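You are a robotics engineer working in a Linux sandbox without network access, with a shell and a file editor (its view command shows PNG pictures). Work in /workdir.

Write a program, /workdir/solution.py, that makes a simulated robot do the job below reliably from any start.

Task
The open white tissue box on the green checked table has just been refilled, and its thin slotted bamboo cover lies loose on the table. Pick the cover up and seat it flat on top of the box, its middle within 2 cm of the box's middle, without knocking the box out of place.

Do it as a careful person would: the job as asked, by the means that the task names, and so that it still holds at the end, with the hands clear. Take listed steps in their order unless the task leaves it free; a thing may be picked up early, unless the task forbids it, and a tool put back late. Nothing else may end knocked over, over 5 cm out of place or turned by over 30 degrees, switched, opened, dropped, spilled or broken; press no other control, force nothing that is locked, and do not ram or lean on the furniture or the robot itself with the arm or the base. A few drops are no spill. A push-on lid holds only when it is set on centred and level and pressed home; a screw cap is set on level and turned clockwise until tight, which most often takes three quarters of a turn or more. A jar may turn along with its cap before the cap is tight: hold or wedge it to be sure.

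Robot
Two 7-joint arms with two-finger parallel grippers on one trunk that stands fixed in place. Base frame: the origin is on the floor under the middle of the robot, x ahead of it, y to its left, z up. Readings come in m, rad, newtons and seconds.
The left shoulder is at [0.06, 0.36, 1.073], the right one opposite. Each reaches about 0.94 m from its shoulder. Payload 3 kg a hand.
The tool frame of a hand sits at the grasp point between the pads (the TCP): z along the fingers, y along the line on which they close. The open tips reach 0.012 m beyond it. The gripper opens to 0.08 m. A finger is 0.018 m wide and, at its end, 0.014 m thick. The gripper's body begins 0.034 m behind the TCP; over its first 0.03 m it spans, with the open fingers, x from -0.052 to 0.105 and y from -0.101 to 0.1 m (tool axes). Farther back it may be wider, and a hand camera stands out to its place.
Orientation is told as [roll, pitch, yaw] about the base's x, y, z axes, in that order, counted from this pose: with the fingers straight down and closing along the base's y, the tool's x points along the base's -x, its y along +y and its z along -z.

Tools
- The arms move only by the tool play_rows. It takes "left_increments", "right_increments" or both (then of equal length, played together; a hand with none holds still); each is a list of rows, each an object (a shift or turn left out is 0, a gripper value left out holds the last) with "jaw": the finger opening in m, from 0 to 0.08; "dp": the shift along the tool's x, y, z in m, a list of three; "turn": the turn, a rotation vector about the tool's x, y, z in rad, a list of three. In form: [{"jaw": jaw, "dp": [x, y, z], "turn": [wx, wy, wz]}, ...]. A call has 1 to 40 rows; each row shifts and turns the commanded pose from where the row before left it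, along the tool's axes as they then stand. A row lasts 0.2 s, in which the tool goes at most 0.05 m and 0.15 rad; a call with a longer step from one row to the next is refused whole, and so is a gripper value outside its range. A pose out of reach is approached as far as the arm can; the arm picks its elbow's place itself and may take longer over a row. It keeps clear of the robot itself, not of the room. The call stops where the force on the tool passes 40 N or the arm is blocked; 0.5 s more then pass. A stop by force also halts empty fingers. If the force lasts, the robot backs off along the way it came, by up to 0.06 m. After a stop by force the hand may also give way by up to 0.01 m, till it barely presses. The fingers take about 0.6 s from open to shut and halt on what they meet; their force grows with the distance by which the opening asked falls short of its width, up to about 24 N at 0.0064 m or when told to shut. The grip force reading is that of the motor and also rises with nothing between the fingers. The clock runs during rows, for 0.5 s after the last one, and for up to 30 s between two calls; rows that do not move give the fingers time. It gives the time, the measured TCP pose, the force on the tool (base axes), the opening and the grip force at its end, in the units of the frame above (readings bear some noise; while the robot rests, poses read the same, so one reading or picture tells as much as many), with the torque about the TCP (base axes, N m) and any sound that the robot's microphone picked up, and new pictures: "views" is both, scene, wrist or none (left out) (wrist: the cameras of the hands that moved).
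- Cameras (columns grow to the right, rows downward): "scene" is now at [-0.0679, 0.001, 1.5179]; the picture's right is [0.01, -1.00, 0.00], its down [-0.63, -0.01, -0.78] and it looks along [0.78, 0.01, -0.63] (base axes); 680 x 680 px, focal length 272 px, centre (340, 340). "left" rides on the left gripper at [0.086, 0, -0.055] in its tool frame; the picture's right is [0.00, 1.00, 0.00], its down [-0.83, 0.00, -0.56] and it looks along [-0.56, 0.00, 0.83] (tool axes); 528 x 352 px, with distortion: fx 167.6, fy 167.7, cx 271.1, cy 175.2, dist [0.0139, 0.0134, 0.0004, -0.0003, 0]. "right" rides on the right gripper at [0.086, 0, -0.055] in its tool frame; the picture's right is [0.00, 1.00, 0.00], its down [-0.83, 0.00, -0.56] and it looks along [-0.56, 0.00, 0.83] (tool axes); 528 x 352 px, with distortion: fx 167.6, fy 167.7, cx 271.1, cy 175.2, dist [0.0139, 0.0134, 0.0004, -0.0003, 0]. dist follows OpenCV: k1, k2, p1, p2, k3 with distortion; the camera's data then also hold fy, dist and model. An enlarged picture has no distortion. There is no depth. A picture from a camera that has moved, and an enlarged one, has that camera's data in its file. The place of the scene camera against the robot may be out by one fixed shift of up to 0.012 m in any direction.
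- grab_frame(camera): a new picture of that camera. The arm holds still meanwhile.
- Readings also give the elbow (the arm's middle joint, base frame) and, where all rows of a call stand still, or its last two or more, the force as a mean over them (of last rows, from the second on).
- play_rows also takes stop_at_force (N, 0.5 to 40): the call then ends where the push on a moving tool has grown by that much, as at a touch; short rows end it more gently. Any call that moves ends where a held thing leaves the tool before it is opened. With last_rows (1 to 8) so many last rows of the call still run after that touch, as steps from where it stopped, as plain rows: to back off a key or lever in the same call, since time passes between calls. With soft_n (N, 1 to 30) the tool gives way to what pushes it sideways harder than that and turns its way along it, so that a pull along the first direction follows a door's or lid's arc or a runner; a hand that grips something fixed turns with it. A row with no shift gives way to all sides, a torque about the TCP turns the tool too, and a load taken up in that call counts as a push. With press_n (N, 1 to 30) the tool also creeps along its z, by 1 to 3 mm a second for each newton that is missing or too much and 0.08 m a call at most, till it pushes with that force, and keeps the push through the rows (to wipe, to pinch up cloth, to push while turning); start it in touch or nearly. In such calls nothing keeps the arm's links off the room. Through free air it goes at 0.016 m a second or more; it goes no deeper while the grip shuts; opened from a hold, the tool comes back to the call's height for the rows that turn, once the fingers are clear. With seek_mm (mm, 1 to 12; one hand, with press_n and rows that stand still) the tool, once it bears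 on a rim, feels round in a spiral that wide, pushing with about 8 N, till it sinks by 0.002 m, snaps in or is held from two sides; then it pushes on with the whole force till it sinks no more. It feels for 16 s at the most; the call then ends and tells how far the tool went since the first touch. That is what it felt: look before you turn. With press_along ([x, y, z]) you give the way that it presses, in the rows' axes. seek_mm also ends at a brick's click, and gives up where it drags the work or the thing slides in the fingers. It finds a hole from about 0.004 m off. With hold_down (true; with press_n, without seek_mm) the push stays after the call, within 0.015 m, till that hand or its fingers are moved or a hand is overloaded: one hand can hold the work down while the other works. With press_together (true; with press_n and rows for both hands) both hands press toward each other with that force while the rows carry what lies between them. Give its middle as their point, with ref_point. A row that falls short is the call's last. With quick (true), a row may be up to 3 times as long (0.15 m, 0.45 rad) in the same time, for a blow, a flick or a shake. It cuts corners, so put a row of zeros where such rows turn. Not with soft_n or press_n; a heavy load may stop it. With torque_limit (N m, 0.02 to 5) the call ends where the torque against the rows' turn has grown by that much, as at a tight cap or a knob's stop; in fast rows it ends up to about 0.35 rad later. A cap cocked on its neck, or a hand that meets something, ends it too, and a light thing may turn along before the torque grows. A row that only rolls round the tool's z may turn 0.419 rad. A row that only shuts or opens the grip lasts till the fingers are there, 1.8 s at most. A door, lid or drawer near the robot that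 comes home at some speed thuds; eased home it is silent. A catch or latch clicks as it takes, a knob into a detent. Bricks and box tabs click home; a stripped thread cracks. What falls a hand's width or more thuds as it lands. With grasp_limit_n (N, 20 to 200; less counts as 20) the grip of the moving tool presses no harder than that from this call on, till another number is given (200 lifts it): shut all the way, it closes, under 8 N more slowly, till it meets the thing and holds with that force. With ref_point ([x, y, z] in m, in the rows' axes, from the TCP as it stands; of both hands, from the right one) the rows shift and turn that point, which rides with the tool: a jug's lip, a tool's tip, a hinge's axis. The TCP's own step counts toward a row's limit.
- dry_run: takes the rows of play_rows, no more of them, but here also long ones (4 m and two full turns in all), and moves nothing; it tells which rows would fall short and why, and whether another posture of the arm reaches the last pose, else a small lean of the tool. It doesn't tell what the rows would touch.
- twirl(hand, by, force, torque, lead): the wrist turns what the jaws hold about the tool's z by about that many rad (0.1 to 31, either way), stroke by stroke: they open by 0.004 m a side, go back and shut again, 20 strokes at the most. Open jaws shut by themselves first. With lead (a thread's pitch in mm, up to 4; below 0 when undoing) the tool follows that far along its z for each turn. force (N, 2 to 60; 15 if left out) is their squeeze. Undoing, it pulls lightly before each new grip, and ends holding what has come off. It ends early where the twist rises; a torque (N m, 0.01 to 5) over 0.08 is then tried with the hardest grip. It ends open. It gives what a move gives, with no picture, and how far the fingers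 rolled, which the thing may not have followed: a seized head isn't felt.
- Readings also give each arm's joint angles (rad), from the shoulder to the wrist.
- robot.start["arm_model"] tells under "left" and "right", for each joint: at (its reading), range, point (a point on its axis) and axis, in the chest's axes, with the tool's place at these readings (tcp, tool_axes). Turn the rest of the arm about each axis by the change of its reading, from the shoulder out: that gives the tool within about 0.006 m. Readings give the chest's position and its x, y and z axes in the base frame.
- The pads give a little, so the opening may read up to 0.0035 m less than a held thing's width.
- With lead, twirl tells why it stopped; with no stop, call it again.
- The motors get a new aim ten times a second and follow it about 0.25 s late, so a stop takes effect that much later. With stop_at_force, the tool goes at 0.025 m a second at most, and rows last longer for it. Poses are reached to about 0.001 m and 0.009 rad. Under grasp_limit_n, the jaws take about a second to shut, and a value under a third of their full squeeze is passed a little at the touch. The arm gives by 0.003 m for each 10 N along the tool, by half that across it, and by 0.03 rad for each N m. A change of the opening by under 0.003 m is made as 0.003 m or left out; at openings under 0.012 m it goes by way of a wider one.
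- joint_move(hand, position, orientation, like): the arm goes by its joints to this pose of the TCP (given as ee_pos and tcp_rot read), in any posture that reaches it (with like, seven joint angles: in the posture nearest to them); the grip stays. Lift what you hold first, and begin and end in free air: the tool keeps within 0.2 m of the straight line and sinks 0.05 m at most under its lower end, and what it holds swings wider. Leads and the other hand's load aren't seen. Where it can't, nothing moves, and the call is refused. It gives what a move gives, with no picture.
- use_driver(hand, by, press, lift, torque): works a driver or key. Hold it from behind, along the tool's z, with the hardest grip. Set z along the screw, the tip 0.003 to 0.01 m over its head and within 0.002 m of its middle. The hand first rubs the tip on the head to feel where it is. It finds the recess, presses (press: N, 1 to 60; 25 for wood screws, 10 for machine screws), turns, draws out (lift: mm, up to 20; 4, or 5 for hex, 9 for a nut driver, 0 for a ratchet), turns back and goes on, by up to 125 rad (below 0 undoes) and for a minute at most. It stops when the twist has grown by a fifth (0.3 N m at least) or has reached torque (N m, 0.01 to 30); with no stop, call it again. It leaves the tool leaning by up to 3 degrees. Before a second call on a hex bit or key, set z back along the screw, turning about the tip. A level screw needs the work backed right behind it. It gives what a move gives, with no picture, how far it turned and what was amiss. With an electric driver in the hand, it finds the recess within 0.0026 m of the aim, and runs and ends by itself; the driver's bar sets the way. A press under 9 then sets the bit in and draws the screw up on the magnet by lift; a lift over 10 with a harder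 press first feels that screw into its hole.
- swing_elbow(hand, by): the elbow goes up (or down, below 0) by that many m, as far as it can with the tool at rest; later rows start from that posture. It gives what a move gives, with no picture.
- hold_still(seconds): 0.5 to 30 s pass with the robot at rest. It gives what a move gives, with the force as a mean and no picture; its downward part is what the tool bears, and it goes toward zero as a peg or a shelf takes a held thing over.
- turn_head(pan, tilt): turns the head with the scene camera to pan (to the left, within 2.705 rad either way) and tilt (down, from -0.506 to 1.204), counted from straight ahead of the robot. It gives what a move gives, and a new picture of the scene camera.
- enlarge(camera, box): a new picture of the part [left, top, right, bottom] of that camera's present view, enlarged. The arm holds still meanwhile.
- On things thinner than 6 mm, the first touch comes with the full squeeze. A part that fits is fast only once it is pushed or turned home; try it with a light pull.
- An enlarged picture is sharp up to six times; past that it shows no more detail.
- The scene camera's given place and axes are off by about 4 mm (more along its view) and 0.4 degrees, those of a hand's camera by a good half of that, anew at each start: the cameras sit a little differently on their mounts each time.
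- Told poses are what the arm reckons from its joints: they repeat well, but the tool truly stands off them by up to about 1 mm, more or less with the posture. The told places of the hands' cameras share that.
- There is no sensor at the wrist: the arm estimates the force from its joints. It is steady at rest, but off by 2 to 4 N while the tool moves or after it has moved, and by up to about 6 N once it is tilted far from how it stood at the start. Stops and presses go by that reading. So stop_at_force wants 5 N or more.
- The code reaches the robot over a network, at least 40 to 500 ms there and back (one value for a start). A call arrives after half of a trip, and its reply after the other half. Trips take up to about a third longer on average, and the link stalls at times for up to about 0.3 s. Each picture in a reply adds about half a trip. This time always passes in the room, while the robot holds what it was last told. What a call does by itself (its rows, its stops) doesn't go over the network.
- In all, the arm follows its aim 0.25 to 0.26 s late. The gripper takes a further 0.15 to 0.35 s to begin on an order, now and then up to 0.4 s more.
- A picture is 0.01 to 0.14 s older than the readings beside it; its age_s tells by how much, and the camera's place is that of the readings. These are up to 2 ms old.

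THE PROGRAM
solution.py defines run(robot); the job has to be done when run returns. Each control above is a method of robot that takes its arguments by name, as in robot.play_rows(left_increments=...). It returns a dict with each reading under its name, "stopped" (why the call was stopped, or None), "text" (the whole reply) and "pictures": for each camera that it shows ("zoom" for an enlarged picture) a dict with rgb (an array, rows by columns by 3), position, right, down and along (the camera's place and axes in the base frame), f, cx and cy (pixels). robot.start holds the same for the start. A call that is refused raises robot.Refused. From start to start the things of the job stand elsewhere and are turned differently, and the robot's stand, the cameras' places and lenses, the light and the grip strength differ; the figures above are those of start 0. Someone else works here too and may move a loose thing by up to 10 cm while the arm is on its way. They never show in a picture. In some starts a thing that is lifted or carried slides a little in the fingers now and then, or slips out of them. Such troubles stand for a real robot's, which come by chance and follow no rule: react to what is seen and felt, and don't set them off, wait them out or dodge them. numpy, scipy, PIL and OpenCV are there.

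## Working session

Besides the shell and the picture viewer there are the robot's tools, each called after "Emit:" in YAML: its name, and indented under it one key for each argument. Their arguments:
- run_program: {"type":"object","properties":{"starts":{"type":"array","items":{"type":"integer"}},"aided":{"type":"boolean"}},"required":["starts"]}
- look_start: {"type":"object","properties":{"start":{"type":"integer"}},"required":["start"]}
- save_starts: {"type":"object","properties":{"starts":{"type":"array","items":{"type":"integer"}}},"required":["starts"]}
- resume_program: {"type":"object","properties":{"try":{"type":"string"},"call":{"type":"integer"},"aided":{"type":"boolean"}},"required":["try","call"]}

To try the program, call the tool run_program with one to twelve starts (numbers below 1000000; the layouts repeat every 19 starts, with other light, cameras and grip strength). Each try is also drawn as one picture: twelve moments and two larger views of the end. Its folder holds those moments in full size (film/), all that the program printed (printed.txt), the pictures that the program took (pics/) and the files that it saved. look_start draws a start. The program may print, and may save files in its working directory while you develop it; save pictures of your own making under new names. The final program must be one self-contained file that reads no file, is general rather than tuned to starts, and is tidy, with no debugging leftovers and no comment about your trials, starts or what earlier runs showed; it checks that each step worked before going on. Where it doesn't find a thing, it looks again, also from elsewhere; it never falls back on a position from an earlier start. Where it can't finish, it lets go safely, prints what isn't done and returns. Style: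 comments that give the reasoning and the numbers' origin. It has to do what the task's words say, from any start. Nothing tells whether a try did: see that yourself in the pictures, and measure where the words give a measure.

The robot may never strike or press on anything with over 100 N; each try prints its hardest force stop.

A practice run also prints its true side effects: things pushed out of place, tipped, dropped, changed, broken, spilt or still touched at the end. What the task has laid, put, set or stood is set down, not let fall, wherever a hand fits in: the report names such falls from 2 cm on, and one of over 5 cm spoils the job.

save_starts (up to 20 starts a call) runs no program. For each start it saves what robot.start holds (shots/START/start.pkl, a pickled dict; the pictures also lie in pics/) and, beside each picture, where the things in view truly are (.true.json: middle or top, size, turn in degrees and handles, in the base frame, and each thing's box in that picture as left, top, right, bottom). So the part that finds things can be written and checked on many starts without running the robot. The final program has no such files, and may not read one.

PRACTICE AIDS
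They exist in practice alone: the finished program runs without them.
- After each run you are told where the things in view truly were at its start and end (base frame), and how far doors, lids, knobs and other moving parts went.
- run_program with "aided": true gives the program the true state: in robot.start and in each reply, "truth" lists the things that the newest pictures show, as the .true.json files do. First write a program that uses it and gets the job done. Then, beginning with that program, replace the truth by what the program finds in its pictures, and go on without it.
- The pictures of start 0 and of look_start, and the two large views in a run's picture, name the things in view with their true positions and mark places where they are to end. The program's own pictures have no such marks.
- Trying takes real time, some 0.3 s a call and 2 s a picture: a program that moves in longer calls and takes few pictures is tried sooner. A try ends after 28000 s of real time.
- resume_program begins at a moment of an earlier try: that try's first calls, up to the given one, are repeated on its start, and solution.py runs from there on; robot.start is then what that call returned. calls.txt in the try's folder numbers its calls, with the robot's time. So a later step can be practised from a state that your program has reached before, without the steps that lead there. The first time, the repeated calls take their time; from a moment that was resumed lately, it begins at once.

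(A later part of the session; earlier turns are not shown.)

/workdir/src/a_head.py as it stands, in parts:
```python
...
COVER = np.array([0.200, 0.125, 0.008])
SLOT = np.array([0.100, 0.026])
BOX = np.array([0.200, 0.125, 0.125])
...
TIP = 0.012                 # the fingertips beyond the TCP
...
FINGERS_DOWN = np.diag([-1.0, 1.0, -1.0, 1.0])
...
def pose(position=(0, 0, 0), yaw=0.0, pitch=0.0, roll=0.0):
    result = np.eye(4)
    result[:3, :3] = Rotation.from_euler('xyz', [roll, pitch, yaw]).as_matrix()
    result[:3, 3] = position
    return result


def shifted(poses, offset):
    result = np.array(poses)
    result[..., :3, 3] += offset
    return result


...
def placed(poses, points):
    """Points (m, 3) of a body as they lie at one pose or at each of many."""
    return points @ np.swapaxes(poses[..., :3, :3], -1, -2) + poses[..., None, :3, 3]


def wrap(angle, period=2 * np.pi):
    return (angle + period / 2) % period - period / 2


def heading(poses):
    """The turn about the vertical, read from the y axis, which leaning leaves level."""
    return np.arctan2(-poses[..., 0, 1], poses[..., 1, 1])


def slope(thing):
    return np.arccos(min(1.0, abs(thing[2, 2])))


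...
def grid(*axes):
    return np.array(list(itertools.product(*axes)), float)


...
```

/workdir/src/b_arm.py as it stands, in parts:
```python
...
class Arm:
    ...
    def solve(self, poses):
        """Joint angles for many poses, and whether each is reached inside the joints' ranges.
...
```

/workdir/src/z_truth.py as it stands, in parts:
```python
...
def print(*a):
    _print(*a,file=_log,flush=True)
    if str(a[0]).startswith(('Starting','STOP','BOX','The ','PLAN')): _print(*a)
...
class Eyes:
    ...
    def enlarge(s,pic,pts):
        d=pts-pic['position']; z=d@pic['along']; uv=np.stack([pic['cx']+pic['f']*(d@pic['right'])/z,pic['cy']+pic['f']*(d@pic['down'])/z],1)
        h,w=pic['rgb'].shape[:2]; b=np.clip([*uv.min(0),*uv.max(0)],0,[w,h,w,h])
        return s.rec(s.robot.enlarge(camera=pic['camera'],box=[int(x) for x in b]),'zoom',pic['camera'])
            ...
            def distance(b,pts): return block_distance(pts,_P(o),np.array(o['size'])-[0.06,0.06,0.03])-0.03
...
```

View /workdir/my/a.png

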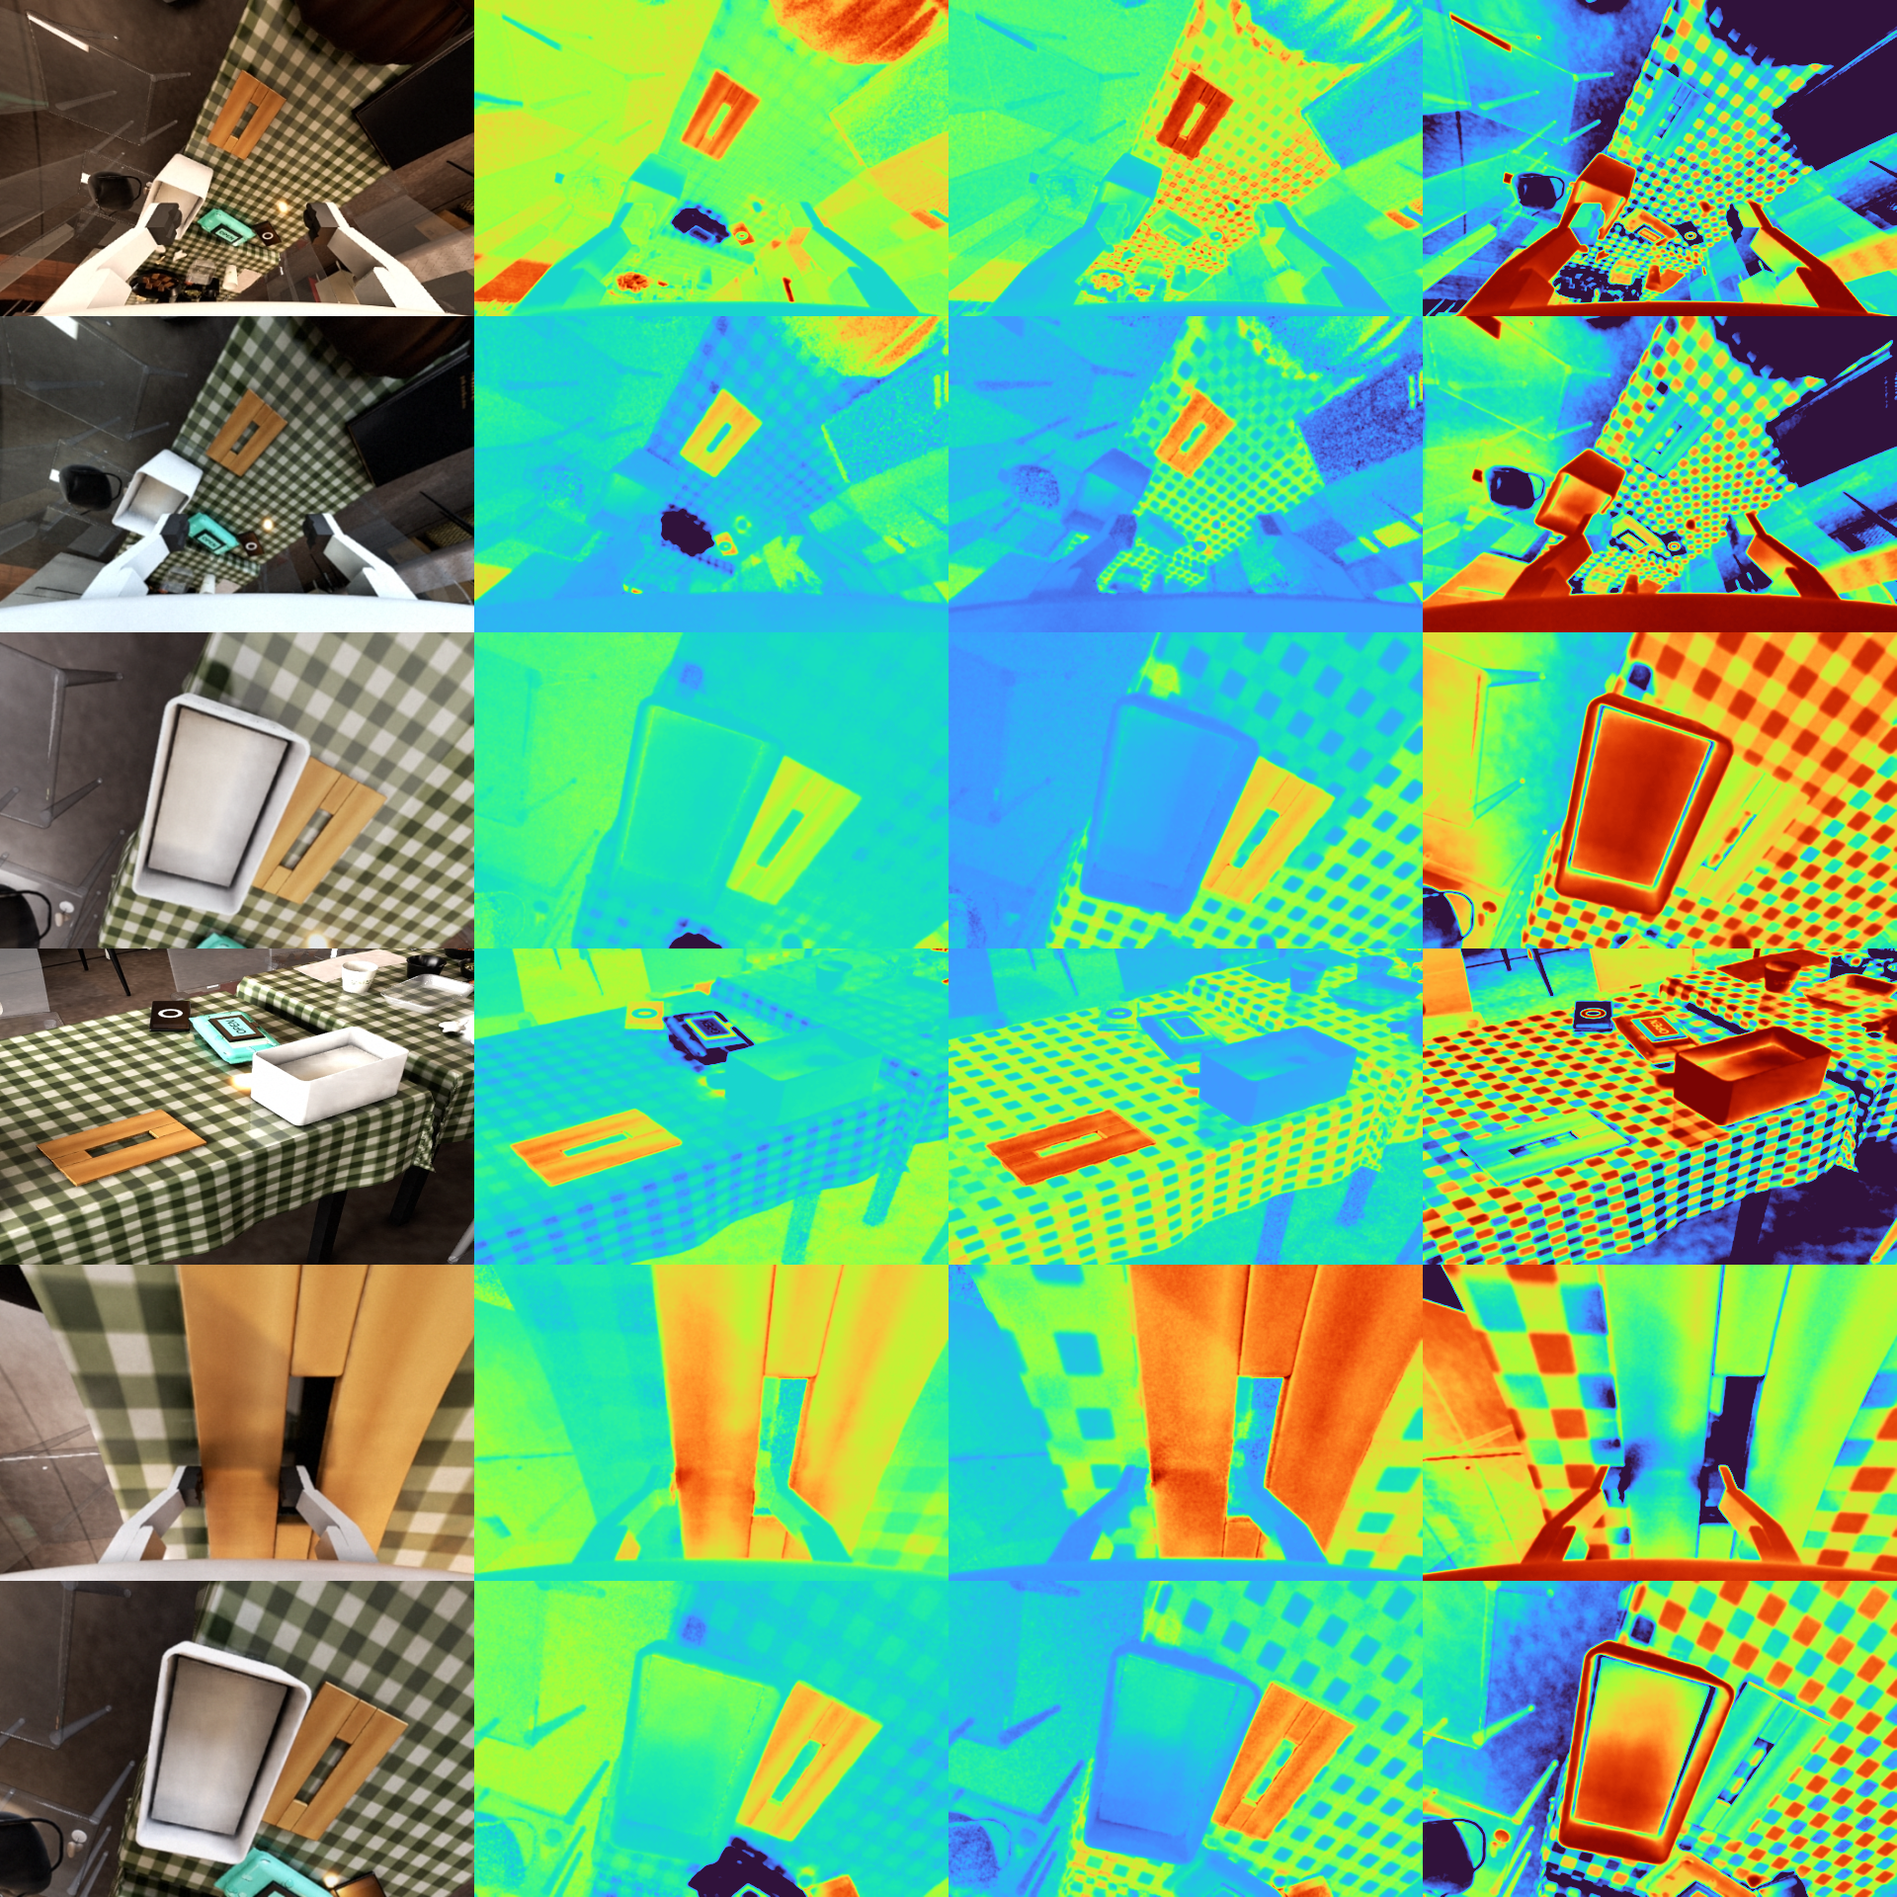

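```bash
cd /workdir; cat > src/c_see.py <<'EOF'
# ------------------------------------------------------------------ seeing

def unit(vectors):
    return vectors / (np.linalg.norm(vectors, axis=-1, keepdims=True) + 1e-12)


def hand_blocks(arm):
    """Blocks (pose, low corner, high corner) that enclose the hand's body and fingers."""
    half = arm.opening / 2
    blocks = [((-0.052, -0.105, -0.3), (0.036, 0.105, -0.031))]
    for side in (-1, 1):
        for thickness, back, front in ((0.017, -0.012, TIP + 0.002), (0.030, -0.04, -0.008)):
            inner, outer = sorted((side * (half - 0.002), side * (half + thickness)))
            blocks.append(((-0.012, inner, back), (0.012, outer, front)))
    return [(arm.pose, np.array(low), np.array(high)) for low, high in blocks]


def solid(thing, size, margin=0.0):
    """The cover or the box as such a block."""
    return thing, size * (-0.5, -0.5, 0) - margin, size * (0.5, 0.5, 1) + margin


class View:
    """A picture with its camera, and the colour measures that tell the things apart."""

    def __init__(self, picture, camera, hidden_by=()):
        self.camera, self.position = camera, np.array(picture['position'], float)
        self.axes = np.array([picture['right'], picture['down'], picture['along']], float)
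        self.focal = np.array([picture['f'], picture.get('fy') or picture['f']])
        # OpenCV counts from the first pixel's middle, the camera's data from its corner.
        self.centre = np.array([picture['cx'], picture['cy']]) - 0.5
        rgb = np.asarray(picture['rgb'], np.float32)
        if picture.get('dist') is not None:
            matrix = np.eye(3)
            matrix[:2] = np.column_stack([np.diag(self.focal), self.centre])
            rgb = cv2.undistort(rgb, matrix, np.array(picture['dist'], float))
        self.size = np.array(rgb.shape[1::-1])
        rgb = cv2.GaussianBlur(rgb, (0, 0), 0.7)
        # Only differences of these measures are used, in which the light's
        # strength and cast drop out. The 25 keeps the grain of dark parts down.
        red, green, blue = cv2.split(np.log(rgb + 25))
        self.measures = {'orange': red - 0.4 * green - 0.6 * blue,
                         'white': rgb[..., 2] / np.percentile(rgb[..., 2], 98),
                         'green': 2 * green - red - blue - 2 * np.abs(red - green)}
        self.blind = self.outline_of(hidden_by)

    def project(self, points):
        """Pixels and depths of points; those behind the camera land outside the picture."""
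        local = (points - self.position) @ self.axes.T
        depth = local[..., 2]
        return self.centre + self.focal * local[..., :2] / np.maximum(depth, 1e-6)[..., None], depth

    def read(self, image, pixels, outside=np.nan):
        rows_columns = [pixels[..., 1], pixels[..., 0]]
        return ndimage.map_coordinates(image, rows_columns, np.float32, order=1, cval=outside)

    def pixels_per_metre(self, point):
        return self.focal[0] / np.linalg.norm(point - self.position)

    def meets(self, rays, block):
        """Where rays from the camera enter a block, in their own lengths; inf for a miss."""
        frame, low, high = block
        origin, rays = (self.position - frame[:3, 3]) @ frame[:3, :3], rays @ frame[:3, :3] + 1e-12
        first, second = (low - origin) / rays, (high - origin) / rays
        enter, leave = np.minimum(first, second).max(-1), np.maximum(first, second).min(-1)
        return np.where((enter < leave) & (leave > 0), enter, np.inf)

    def outline_of(self, blocks):
        """The mask of the pixels that show these blocks."""
        pixels = np.stack(np.meshgrid(*(np.arange(0, size, 4) + 1.5 for size in self.size)), -1)
        rays = ((pixels - self.centre) / self.focal) @ self.axes[:2] + self.axes[2]
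        mask = np.zeros(rays.shape[:2], bool)
        for block in blocks:
            mask |= np.isfinite(self.meets(rays, block))
        return np.kron(mask, np.ones((4, 4), bool))[:self.size[1], :self.size[0]]


class Shape:
    """A thing's rounded edges, as points with their direction and their two faces' normals."""

    def __init__(self, size, radii, slot, measure, contrast):
        self.size, self.measure, self.contrast = size, measure, contrast
        upright, top, bottom = radii
        edges = []
        x, y, z = np.eye(3)
        for across, along, i in ((x, y, 0), (y, x, 1)):
            for side, (up, radius) in itertools.product((-1, 1), ((1, top), (-1, bottom))):
                level = (size[2] / 2 + up * (size[2] / 2 - radius)) * z
                edges.append((level + side * (size[i] / 2 - radius) * across, along,
                              size[1 - i] - 2 * upright, side * across, up * z, radius))
                if slot is not None:
                    edges.append((level + side * (slot[i] / 2 + radius) * across, along,
                                  slot[1 - i] - 0.006, -side * across, up * z, radius))
        if slot is None:
            for a, b in grid((-1, 1), (-1, 1)):
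                middle = size / 2 * (a, b, 1) - upright * np.array([a, b, 0])
                edges.append((middle, z, size[2] - top - bottom, a * x, b * y, upright))
        self.edges = edges

    def points(self, spacing):
        rows = [(middle + part * length * along, along, one, other, [radius] * 3)
                for middle, along, length, one, other, radius in self.edges
                for count in [int(length / spacing) + 1]
                for part in (np.arange(count) + 0.5) / count - 0.5]
        return np.array(rows).swapaxes(0, 1)

    def outline(self, poses, view, spacing):
        """The edge points at these poses, the way out of the outline there, and which lie on it."""
        middle, along, one, other, radius = self.points(spacing)
        turn = poses[..., :3, :3]
        sight = (view.position - poses[..., None, :3, 3]) @ turn - middle
        on_outline = (sight * one).sum(-1) * (sight * other).sum(-1) < 0
        out = unit(np.cross(along, sight))
        out *= np.sign((out * (one + other)).sum(-1, keepdims=True))
        return placed(poses, middle + radius * out), out @ turn.swapaxes(-1, -2), on_outline


# Edge radii as the pictures show them; a contrast is about the least by which
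# the measure drops at the thing's outline, in a hazy picture.
COVER_SHAPE = Shape(COVER, (0.002, 0.002, 0.002), SLOT, 'orange', 0.3)
BOX_SHAPE = Shape(BOX, (0.012, 0.002, 0.005), None, 'white', 0.35)


def nudged(poses, steps, middle):
    """Poses after steps (shift, turn) in the base's axes, turned about this point of the thing."""
    result = np.array(np.broadcast_to(poses, np.broadcast_shapes(poses.shape[:-2], steps.shape[:-1]) + (4, 4)))
    turn = Rotation.from_rotvec(steps[..., 3:].reshape(-1, 3)).as_matrix().reshape(steps.shape[:-1] + (3, 3))
    pivot = result[..., :3, :3] @ middle + result[..., :3, 3]
    result[..., :3, :3] = turn @ result[..., :3, :3]
    result[..., :3, 3] = pivot + steps[..., :3] - result[..., :3, :3] @ middle
    return result


# Which of a step's six numbers may change.
FLAT = np.array([1, 1, 0, 0, 0, 1.0])
FREE = np.ones(6)


def rate(shape, poses, views, slack):
    """How well each pose explains the pictures, 0 to 1: the contrast across its outline.

    It is read this far (m) inside and outside of the outline, which forgives as much error.
    """
    total = np.zeros(len(poses))
    for view in views:
        blur = 0.4 * slack * view.pixels_per_metre(np.median(poses[:, :3, 3], 0))
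        image = np.where(view.blind, np.nan, cv2.GaussianBlur(view.measures[shape.measure], (0, 0), blur))
        for part in np.array_split(np.arange(len(poses)), len(poses) // 2000 + 1):
            points, out, on_outline = shape.outline(poses[part], view, 3 * slack + 0.005)
            points, out = points[on_outline], out[on_outline]
            inside, outside = (view.read(image, view.project(points + way * out)[0]) for way in (-slack, slack))
            drop = np.zeros(on_outline.shape)
            drop[on_outline] = np.nan_to_num(np.tanh((inside - outside) / shape.contrast))
            total[part] += drop.sum(1) / on_outline.sum(1)
    return total / len(views)


def search(shape, guesses, views, freedom):
    """The best pose near any of the guesses: the fittest are varied by ever smaller steps."""
    chance = np.random.default_rng(0)
    poses = guesses
    for slack in (0.012, 0.010, 0.008, 0.006, 0.005, 0.004, 0.003, 0.003):
        order = np.argsort(-rate(shape, poses, views, slack))
        kept = poses[order[:int(5000 * slack)]]
        steps = chance.normal(size=(25, len(kept), 6)) * freedom * slack * np.repeat((0.5, 6), 3)
        steps[0] = 0
        poses = nudged(kept, steps, shape.size * (0, 0, 0.5)).reshape(-1, 4, 4)
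    return kept[0]


def refine(shape, thing, views, freedom, reach=0.004, behind=None):
    """Fit the outline to the edges within reach (m) of it.

    Returns the pose and the share of the visible outline that lies on an edge.
    Parts behind the given block are left out.
    """
    middle = shape.size * (0, 0, 0.5)
    lever = np.repeat((1, 0.1), 3)      # m: weighs turns against shifts
    for window in np.geomspace(reach, 0.002, 8):
        rates, gaps, weights, hits = [], [], [], []
        for view in views:
            points, out, shown = shape.outline(thing, view, 0.003)
            if behind is not None:
                shown &= view.meets(points - window * out - view.position, behind) > 0.98
            points, out = points[shown], out[shown]
            pixel = np.maximum(view.project(points)[1], 0.01) / view.focal[0]
            # The drop is read over three pixels or a millimetre, whichever is more.
            step = np.maximum(pixel, 0.0003)[:, None]
            ways = np.maximum(window, 2.5 * step) * np.linspace(-1, 1, 33)
            image = np.where(view.blind, np.nan, view.measures[shape.measure])
            inside, outside = (view.read(image, view.project(points[:, None] + way[..., None] * out[:, None])[0])
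                               for way in (ways - 1.5 * step, ways + 1.5 * step))
            drop = (inside - outside) / shape.contrast
            seen = np.isfinite(drop[:, 12:21]).all(1)
            drop = np.nan_to_num(drop)
            best = np.argmax(drop * (1 - 0.4 * np.linspace(-1, 1, 33) ** 2), axis=1)[:, None]
            peak = np.take_along_axis(drop, best, 1)
            crest = np.maximum(drop - 0.7 * peak, 0) * (np.abs(ways - np.take_along_axis(ways, best, 1)) < 2 * step)
            gap = (crest * ways).sum(1) / (crest.sum(1) + 1e-9)
            strength = np.clip(2 * peak[:, 0] - 0.4, 0, 1)
            arm = points - placed(thing, middle[None])
            rates.append((np.hstack([out, np.cross(arm, out)]) / lever * freedom)[seen])
            gaps.append(gap[seen])
            weights.append((strength / (0.0005 + pixel) ** 2)[seen])
            hits.append(((strength > 0.3) & (np.abs(gap) < 0.001 + pixel))[seen])
        rates, gaps, weights, hits = map(np.concatenate, (rates, gaps, weights, hits))
        if np.count_nonzero(weights) < 20:
            return thing, 0.0
        step = np.zeros(6)
        for _ in range(5):
            trust = weights / (1 + ((gaps - rates @ step) / (0.3 * window)) ** 2)
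            normal = (rates.T * trust) @ rates + 1e-4 * trust.sum() * np.eye(6)
            step = np.linalg.solve(normal, (rates.T * trust) @ gaps)
        thing = nudged(thing, step / lever, middle)
    return thing, hits.mean()


def level_poses(xs, ys, z, yaws):
    places = grid(xs, ys, (z,))
    return np.concatenate([shifted(np.tile(pose(yaw=yaw), (len(places), 1, 1)), places) for yaw in yaws])


def anywhere(z):
    """Level poses all over the space that the arms reach, 15 mm and 15 degrees apart."""
    return level_poses(np.arange(0.35, 1.15, 0.015), np.arange(-0.5, 0.7, 0.015), z, np.radians(np.arange(0, 180, 15)))


def around(thing):
    """Poses near this one, for what the scene camera's place may be out by."""
    shifts = np.arange(-3, 4) * 0.008
    return nudged(thing, grid(shifts, shifts, (0,), (0,), (0,), (-0.1, 0, 0.1)), np.zeros(3))


EOF
cat > my/lib.py <<'EOF'
import glob,pickle,sys,time,types
exec(''.join(open(f'src/{n}.py').read() for n in ['a_head','b_arm','c_see']))
np.set_printoptions(precision=1,suppress=True,linewidth=200,sign=' ')
def P(o): return pose([*o['centre'][:2],o['foot_top_z'][0] if o['foot_top_z'][1]-o['foot_top_z'][0]<o['size'][2]+0.0012 else o['centre'][2]-o['size'][2]/2],np.radians(o['yaw']))
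def fakearm(r,s):
    a=r[s+'_tcp_rot']; return types.SimpleNamespace(pose=pose(r[s+'_ee_pos'],a[2],a[1],a[0])@FINGERS_DOWN,opening=r[s+'_width'])
def load(f):
    v=pickle.load(open(f,'rb')); cam=v['pic']['camera']
    v['view']=View(v['pic'],cam,[b for s in('left','right') for b in hand_blocks(fakearm(v['read'],s))])
    t={o['name']:o for o in v['truth']}; v['t']=t; v['cam']=cam
    v['cover']=P(t['bamboo tissue box cover']) if 'bamboo tissue box cover' in t else None
    v['box']=P(t['tissue box']) if 'tissue box' in t else None
    return v
def err(a,b): return np.array([*((a-b)[:3,3]*1000),np.degrees(wrap(heading(a)-heading(b),np.pi)),np.degrees(slope(a))])
def draw(v,items,scale=1):
    im=np.ascontiguousarray(v['pic']['rgb'][...,::-1]).copy(); V=v['view']
    im[V.blind]=im[V.blind]//2+np.array([90,0,0],np.uint8)
    im=cv2.resize(im,None,fx=scale,fy=scale,interpolation=cv2.INTER_CUBIC)
    for sh,T,col in items:
        p,o,s=sh.outline(T,V,0.006); uv,d=V.project(p[s])
        for q in uv[d>0.005]:
            if np.abs(q).max()<3000: cv2.circle(im,tuple(np.round((q+0.5)*scale-0.5).astype(int).tolist()),1,col,-1)
    return im
RUNS=sorted(glob.glob('runs/00[45]_start*/'))
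EOF
cat > my/t1.py <<'EOF'
exec(open('my/lib.py').read())
for d in RUNS:
    v=[load(d+f'v{n:02d}.pkl') for n in range(1,8)]
    t0=time.time()
    b=search(BOX_SHAPE,anywhere(0.75),[v[0]['view']],FLAT); b,sb=refine(BOX_SHAPE,b,[v[0]['view']],FLAT)
    c=search(COVER_SHAPE,anywhere(0.75),[v[0]['view']],FLAT); c,sc=refine(COVER_SHAPE,c,[v[0]['view']],FLAT,behind=solid(b,BOX))
    print(d[5:-1],'scene box',err(b,v[0]['box'])[[0,1,3]],'%.2f'%sb,'cover',err(c,v[0]['cover'])[[0,1,3]],'%.2f'%sc,'%.1fs'%(time.time()-t0))
    s='    box'
    for k in(1,2,3):
        bb=search(BOX_SHAPE,around(b),[v[k]['view']],FLAT); bb,q=refine(BOX_SHAPE,bb,[v[k]['view']],FLAT); s+=f" {err(bb,v[k]['box'])[[0,1,3]]} {q:.2f}"
    s+='\n    cover'
    for k in(1,4,5,6):
        if distance(v[k]['cover'],v[0]['cover'])>0.01: continue
        cc,q=refine(COVER_SHAPE,c,[v[k]['view']],FLAT,0.02,behind=solid(bb,BOX)); s+=f" {err(cc,v[k]['cover'])[[0,1,3]]} {q:.2f}"
    print(s)
EOF
python3 my/t1.py
```

```text
004_start1 scene box [-4.   0.5 -0.5] 0.89 cover [-8.  -2.1  0.1] 0.71 1.5s
    box [-5.3  0.8 -0.6] 0.86 [ 0.6 -1.9 -0.1] 0.92 [ 0.9 -1.3 -0.2] 0.95
    cover [-5.2 -0.5  0.2] 0.93 [ 1.  -1.2 -0. ] 0.93 [ 1.1 -1.   0.1] 0.95
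004_start2 scene box [ 3.1 -2.1 -2.9] 0.94 cover [ 1.3 -0.4  0. ] 0.97 1.4s
    box [ 3.3 -3.2 -1. ] 0.97 [-2.  -1.7 -0.8] 1.00 [-2.3 -2.  -0.5] 1.00
    cover [ 2.8 -1.2 -0.2] 0.96 [-2.6 -0.9  0.1] 0.82 [ 0.2 -3.3  0.2] 0.98
004_start4 scene box [-0.1 15.3  0.2] 0.88 cover [10.9 27.6 -0.3] 0.77 1.5s
    box [-0.6 15.  -0.3] 0.93 [-1.1 -1.6 -0.2] 0.96 [-1.  -1.5 -0.3] 1.00
    cover [  0.3  16.6   0. ] 0.80 [-1.1 -1.3 -0.2] 0.90 [32.7 33.5 -0. ] 0.33 [-1.1 -0.5 -0.2] 0.96
005_start11 scene box [-1.8 -1.8 -0.5] 0.89 cover [ 1.1 -8.4 -0.2] 0.95 1.5s
    box [-0.7 -1.8  0.1] 0.96 [ 0.  -2.  -0.3] 1.00 [ 0.3 -2.5  0. ] 1.00
    cover [-1.9 -2.4 -0.2] 0.88 [ 3.1 -3.2 -0. ] 0.88 [ 3.2 -1.2  0.1] 0.95
005_start12 scene box [ 4.5 -0.6  1. ] 0.95 cover [ 5.  -4.3 -0.1] 0.86 1.6s
    box [ 4.1 -1.5  0.3] 0.97 [-2.1 -1.  -0.1] 0.97 [-1.9 -1.1 -0.3] 0.97
    cover [ 2.9 -1.2  0. ] 0.99 [-3.3  1.2 -0.4] 0.76 [-1.5 -1.4 -0.4] 0.89 [-1.7 -0.2 -0.2] 0.85
005_start14 scene box [ 8.5 -7.6 -0.2] 0.98 cover [ 7.  -8.   0.4] 0.86 1.4s
    box [ 7.  -7.8 -0.6] 1.00 [-1.5 -3.5 -0. ] 1.00 [-1.8 -2.9 -0.4] 1.00
    cover [ 7.9 -6.4 -0.2] 0.99 [-1.4 -3.1 -0.4] 0.92 [-3.3 -1.8 -0.3] 0.97 [-3.5 -2.5 -0.5] 0.94
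005_start16 scene box [-6.9  5.1  0.6] 0.92 cover [-3.9  0.3 -0.1] 0.73 1.4s
    box [-8.3  4.7  0.2] 0.84 [-3.2 -1.2  0.5] 0.92 [-3.2 -1.3  0.3] 0.95
    cover [-7.   3.7 -0. ] 0.96 [-2.  -0.4  0.1] 0.82 [-2.6  0.5 -0.2] 0.85 [-2.8  1.8 -0.1] 0.82
005_start18 scene box [-10.7   3.6  -0.1] 0.89 cover [-13.    2.4  -0. ] 0.86 1.7s
    box [-11.    2.9   0.3] 0.97 [-6.2  1.6 -0.8] 1.00 [-5.9  1.8 -0.4] 1.00
    cover [-10.8   2.1  -0. ] 0.97 [-4.6 -0.5  0.2] 0.87 [-5.1  1.5  0.9] 0.67 [-5.6 -0.1  1.9] 0.60
005_start19 scene box [-0.6 -8.8 -0.8] 0.85 cover [  1.5 -11.8  -0. ] 0.73 1.5s
    box [-0.9 -8.1 -0.7] 0.89 [-3.5 -0.3 -0.7] 1.00 [-3.8 -0.2 -0.5] 1.00
    cover [-1.6 -7.1 -0.2] 0.99 [-2.3 -0.  -0.4] 0.85 [ 4.8 -2.4 -0.5] 0.95 [ 3.4 -1.3 -0.4] 0.91
005_start21 scene box [-1.3 13.5 -1.6] 0.93 cover [-3.6 11.7  0.1] 0.96 1.5s
    box [-1.2 12.7 -0.4] 1.00 [ 0.2  1.3 -1.6] 0.99 [-0.3  1.1 -1.1] 1.00
    cover [-2.1 10.8  0.3] 0.95 [ 1.4  0.3  0.4] 0.91 [ 0.3 -1.8  0. ] 0.87
005_start3 scene box [-12.1  15.8  -0.2] 0.91 cover [-7.2 10.2  0.1] 0.86 1.6s
    box [-12.3  15.4   0. ] 0.92 [-3.4  4.2 -0.9] 1.00 [-3.7  3.7 -0.3] 1.00
    cover [-9.8 13.4 -0.1] 0.97 [-3.4  1.8  0.1] 0.76 [-1.7  3.6  0.1] 0.96 [-1.7  4.1  0. ] 0.95
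005_start7 scene box [-12.1  -6.9   0.5] 0.92 cover [-17.6  -6.7  -0.4] 0.88 1.6s
    box [-11.9  -7.4   1.3] 0.77 [ 1.1  1.   0.7] 1.00 [ 1.3  1.   0.5] 1.00
    cover [-13.8  -8.2  -0.5] 0.95 [ 2.2 -0.4  0.1] 0.90 [ 1.2  0.2  0.1] 0.98 [ 1.2 -0.1  0.1] 0.96
005_start8 scene box [-0.4 12.9 -0.1] 0.82 cover [  0.7  11.6   0.5] 0.90 1.4s
    box [  0.   13.    0.3] 0.89 [-0.8  0.5 -0.4] 1.00 [-0.1  0.1 -0.2] 1.00
    cover [-0.2 12.4  0.3] 0.98 [ 1.3  1.3 -0.3] 0.90 [ 0.5  1.1  0.1] 0.97 [-0.1  2.1 -0.5] 0.82
```

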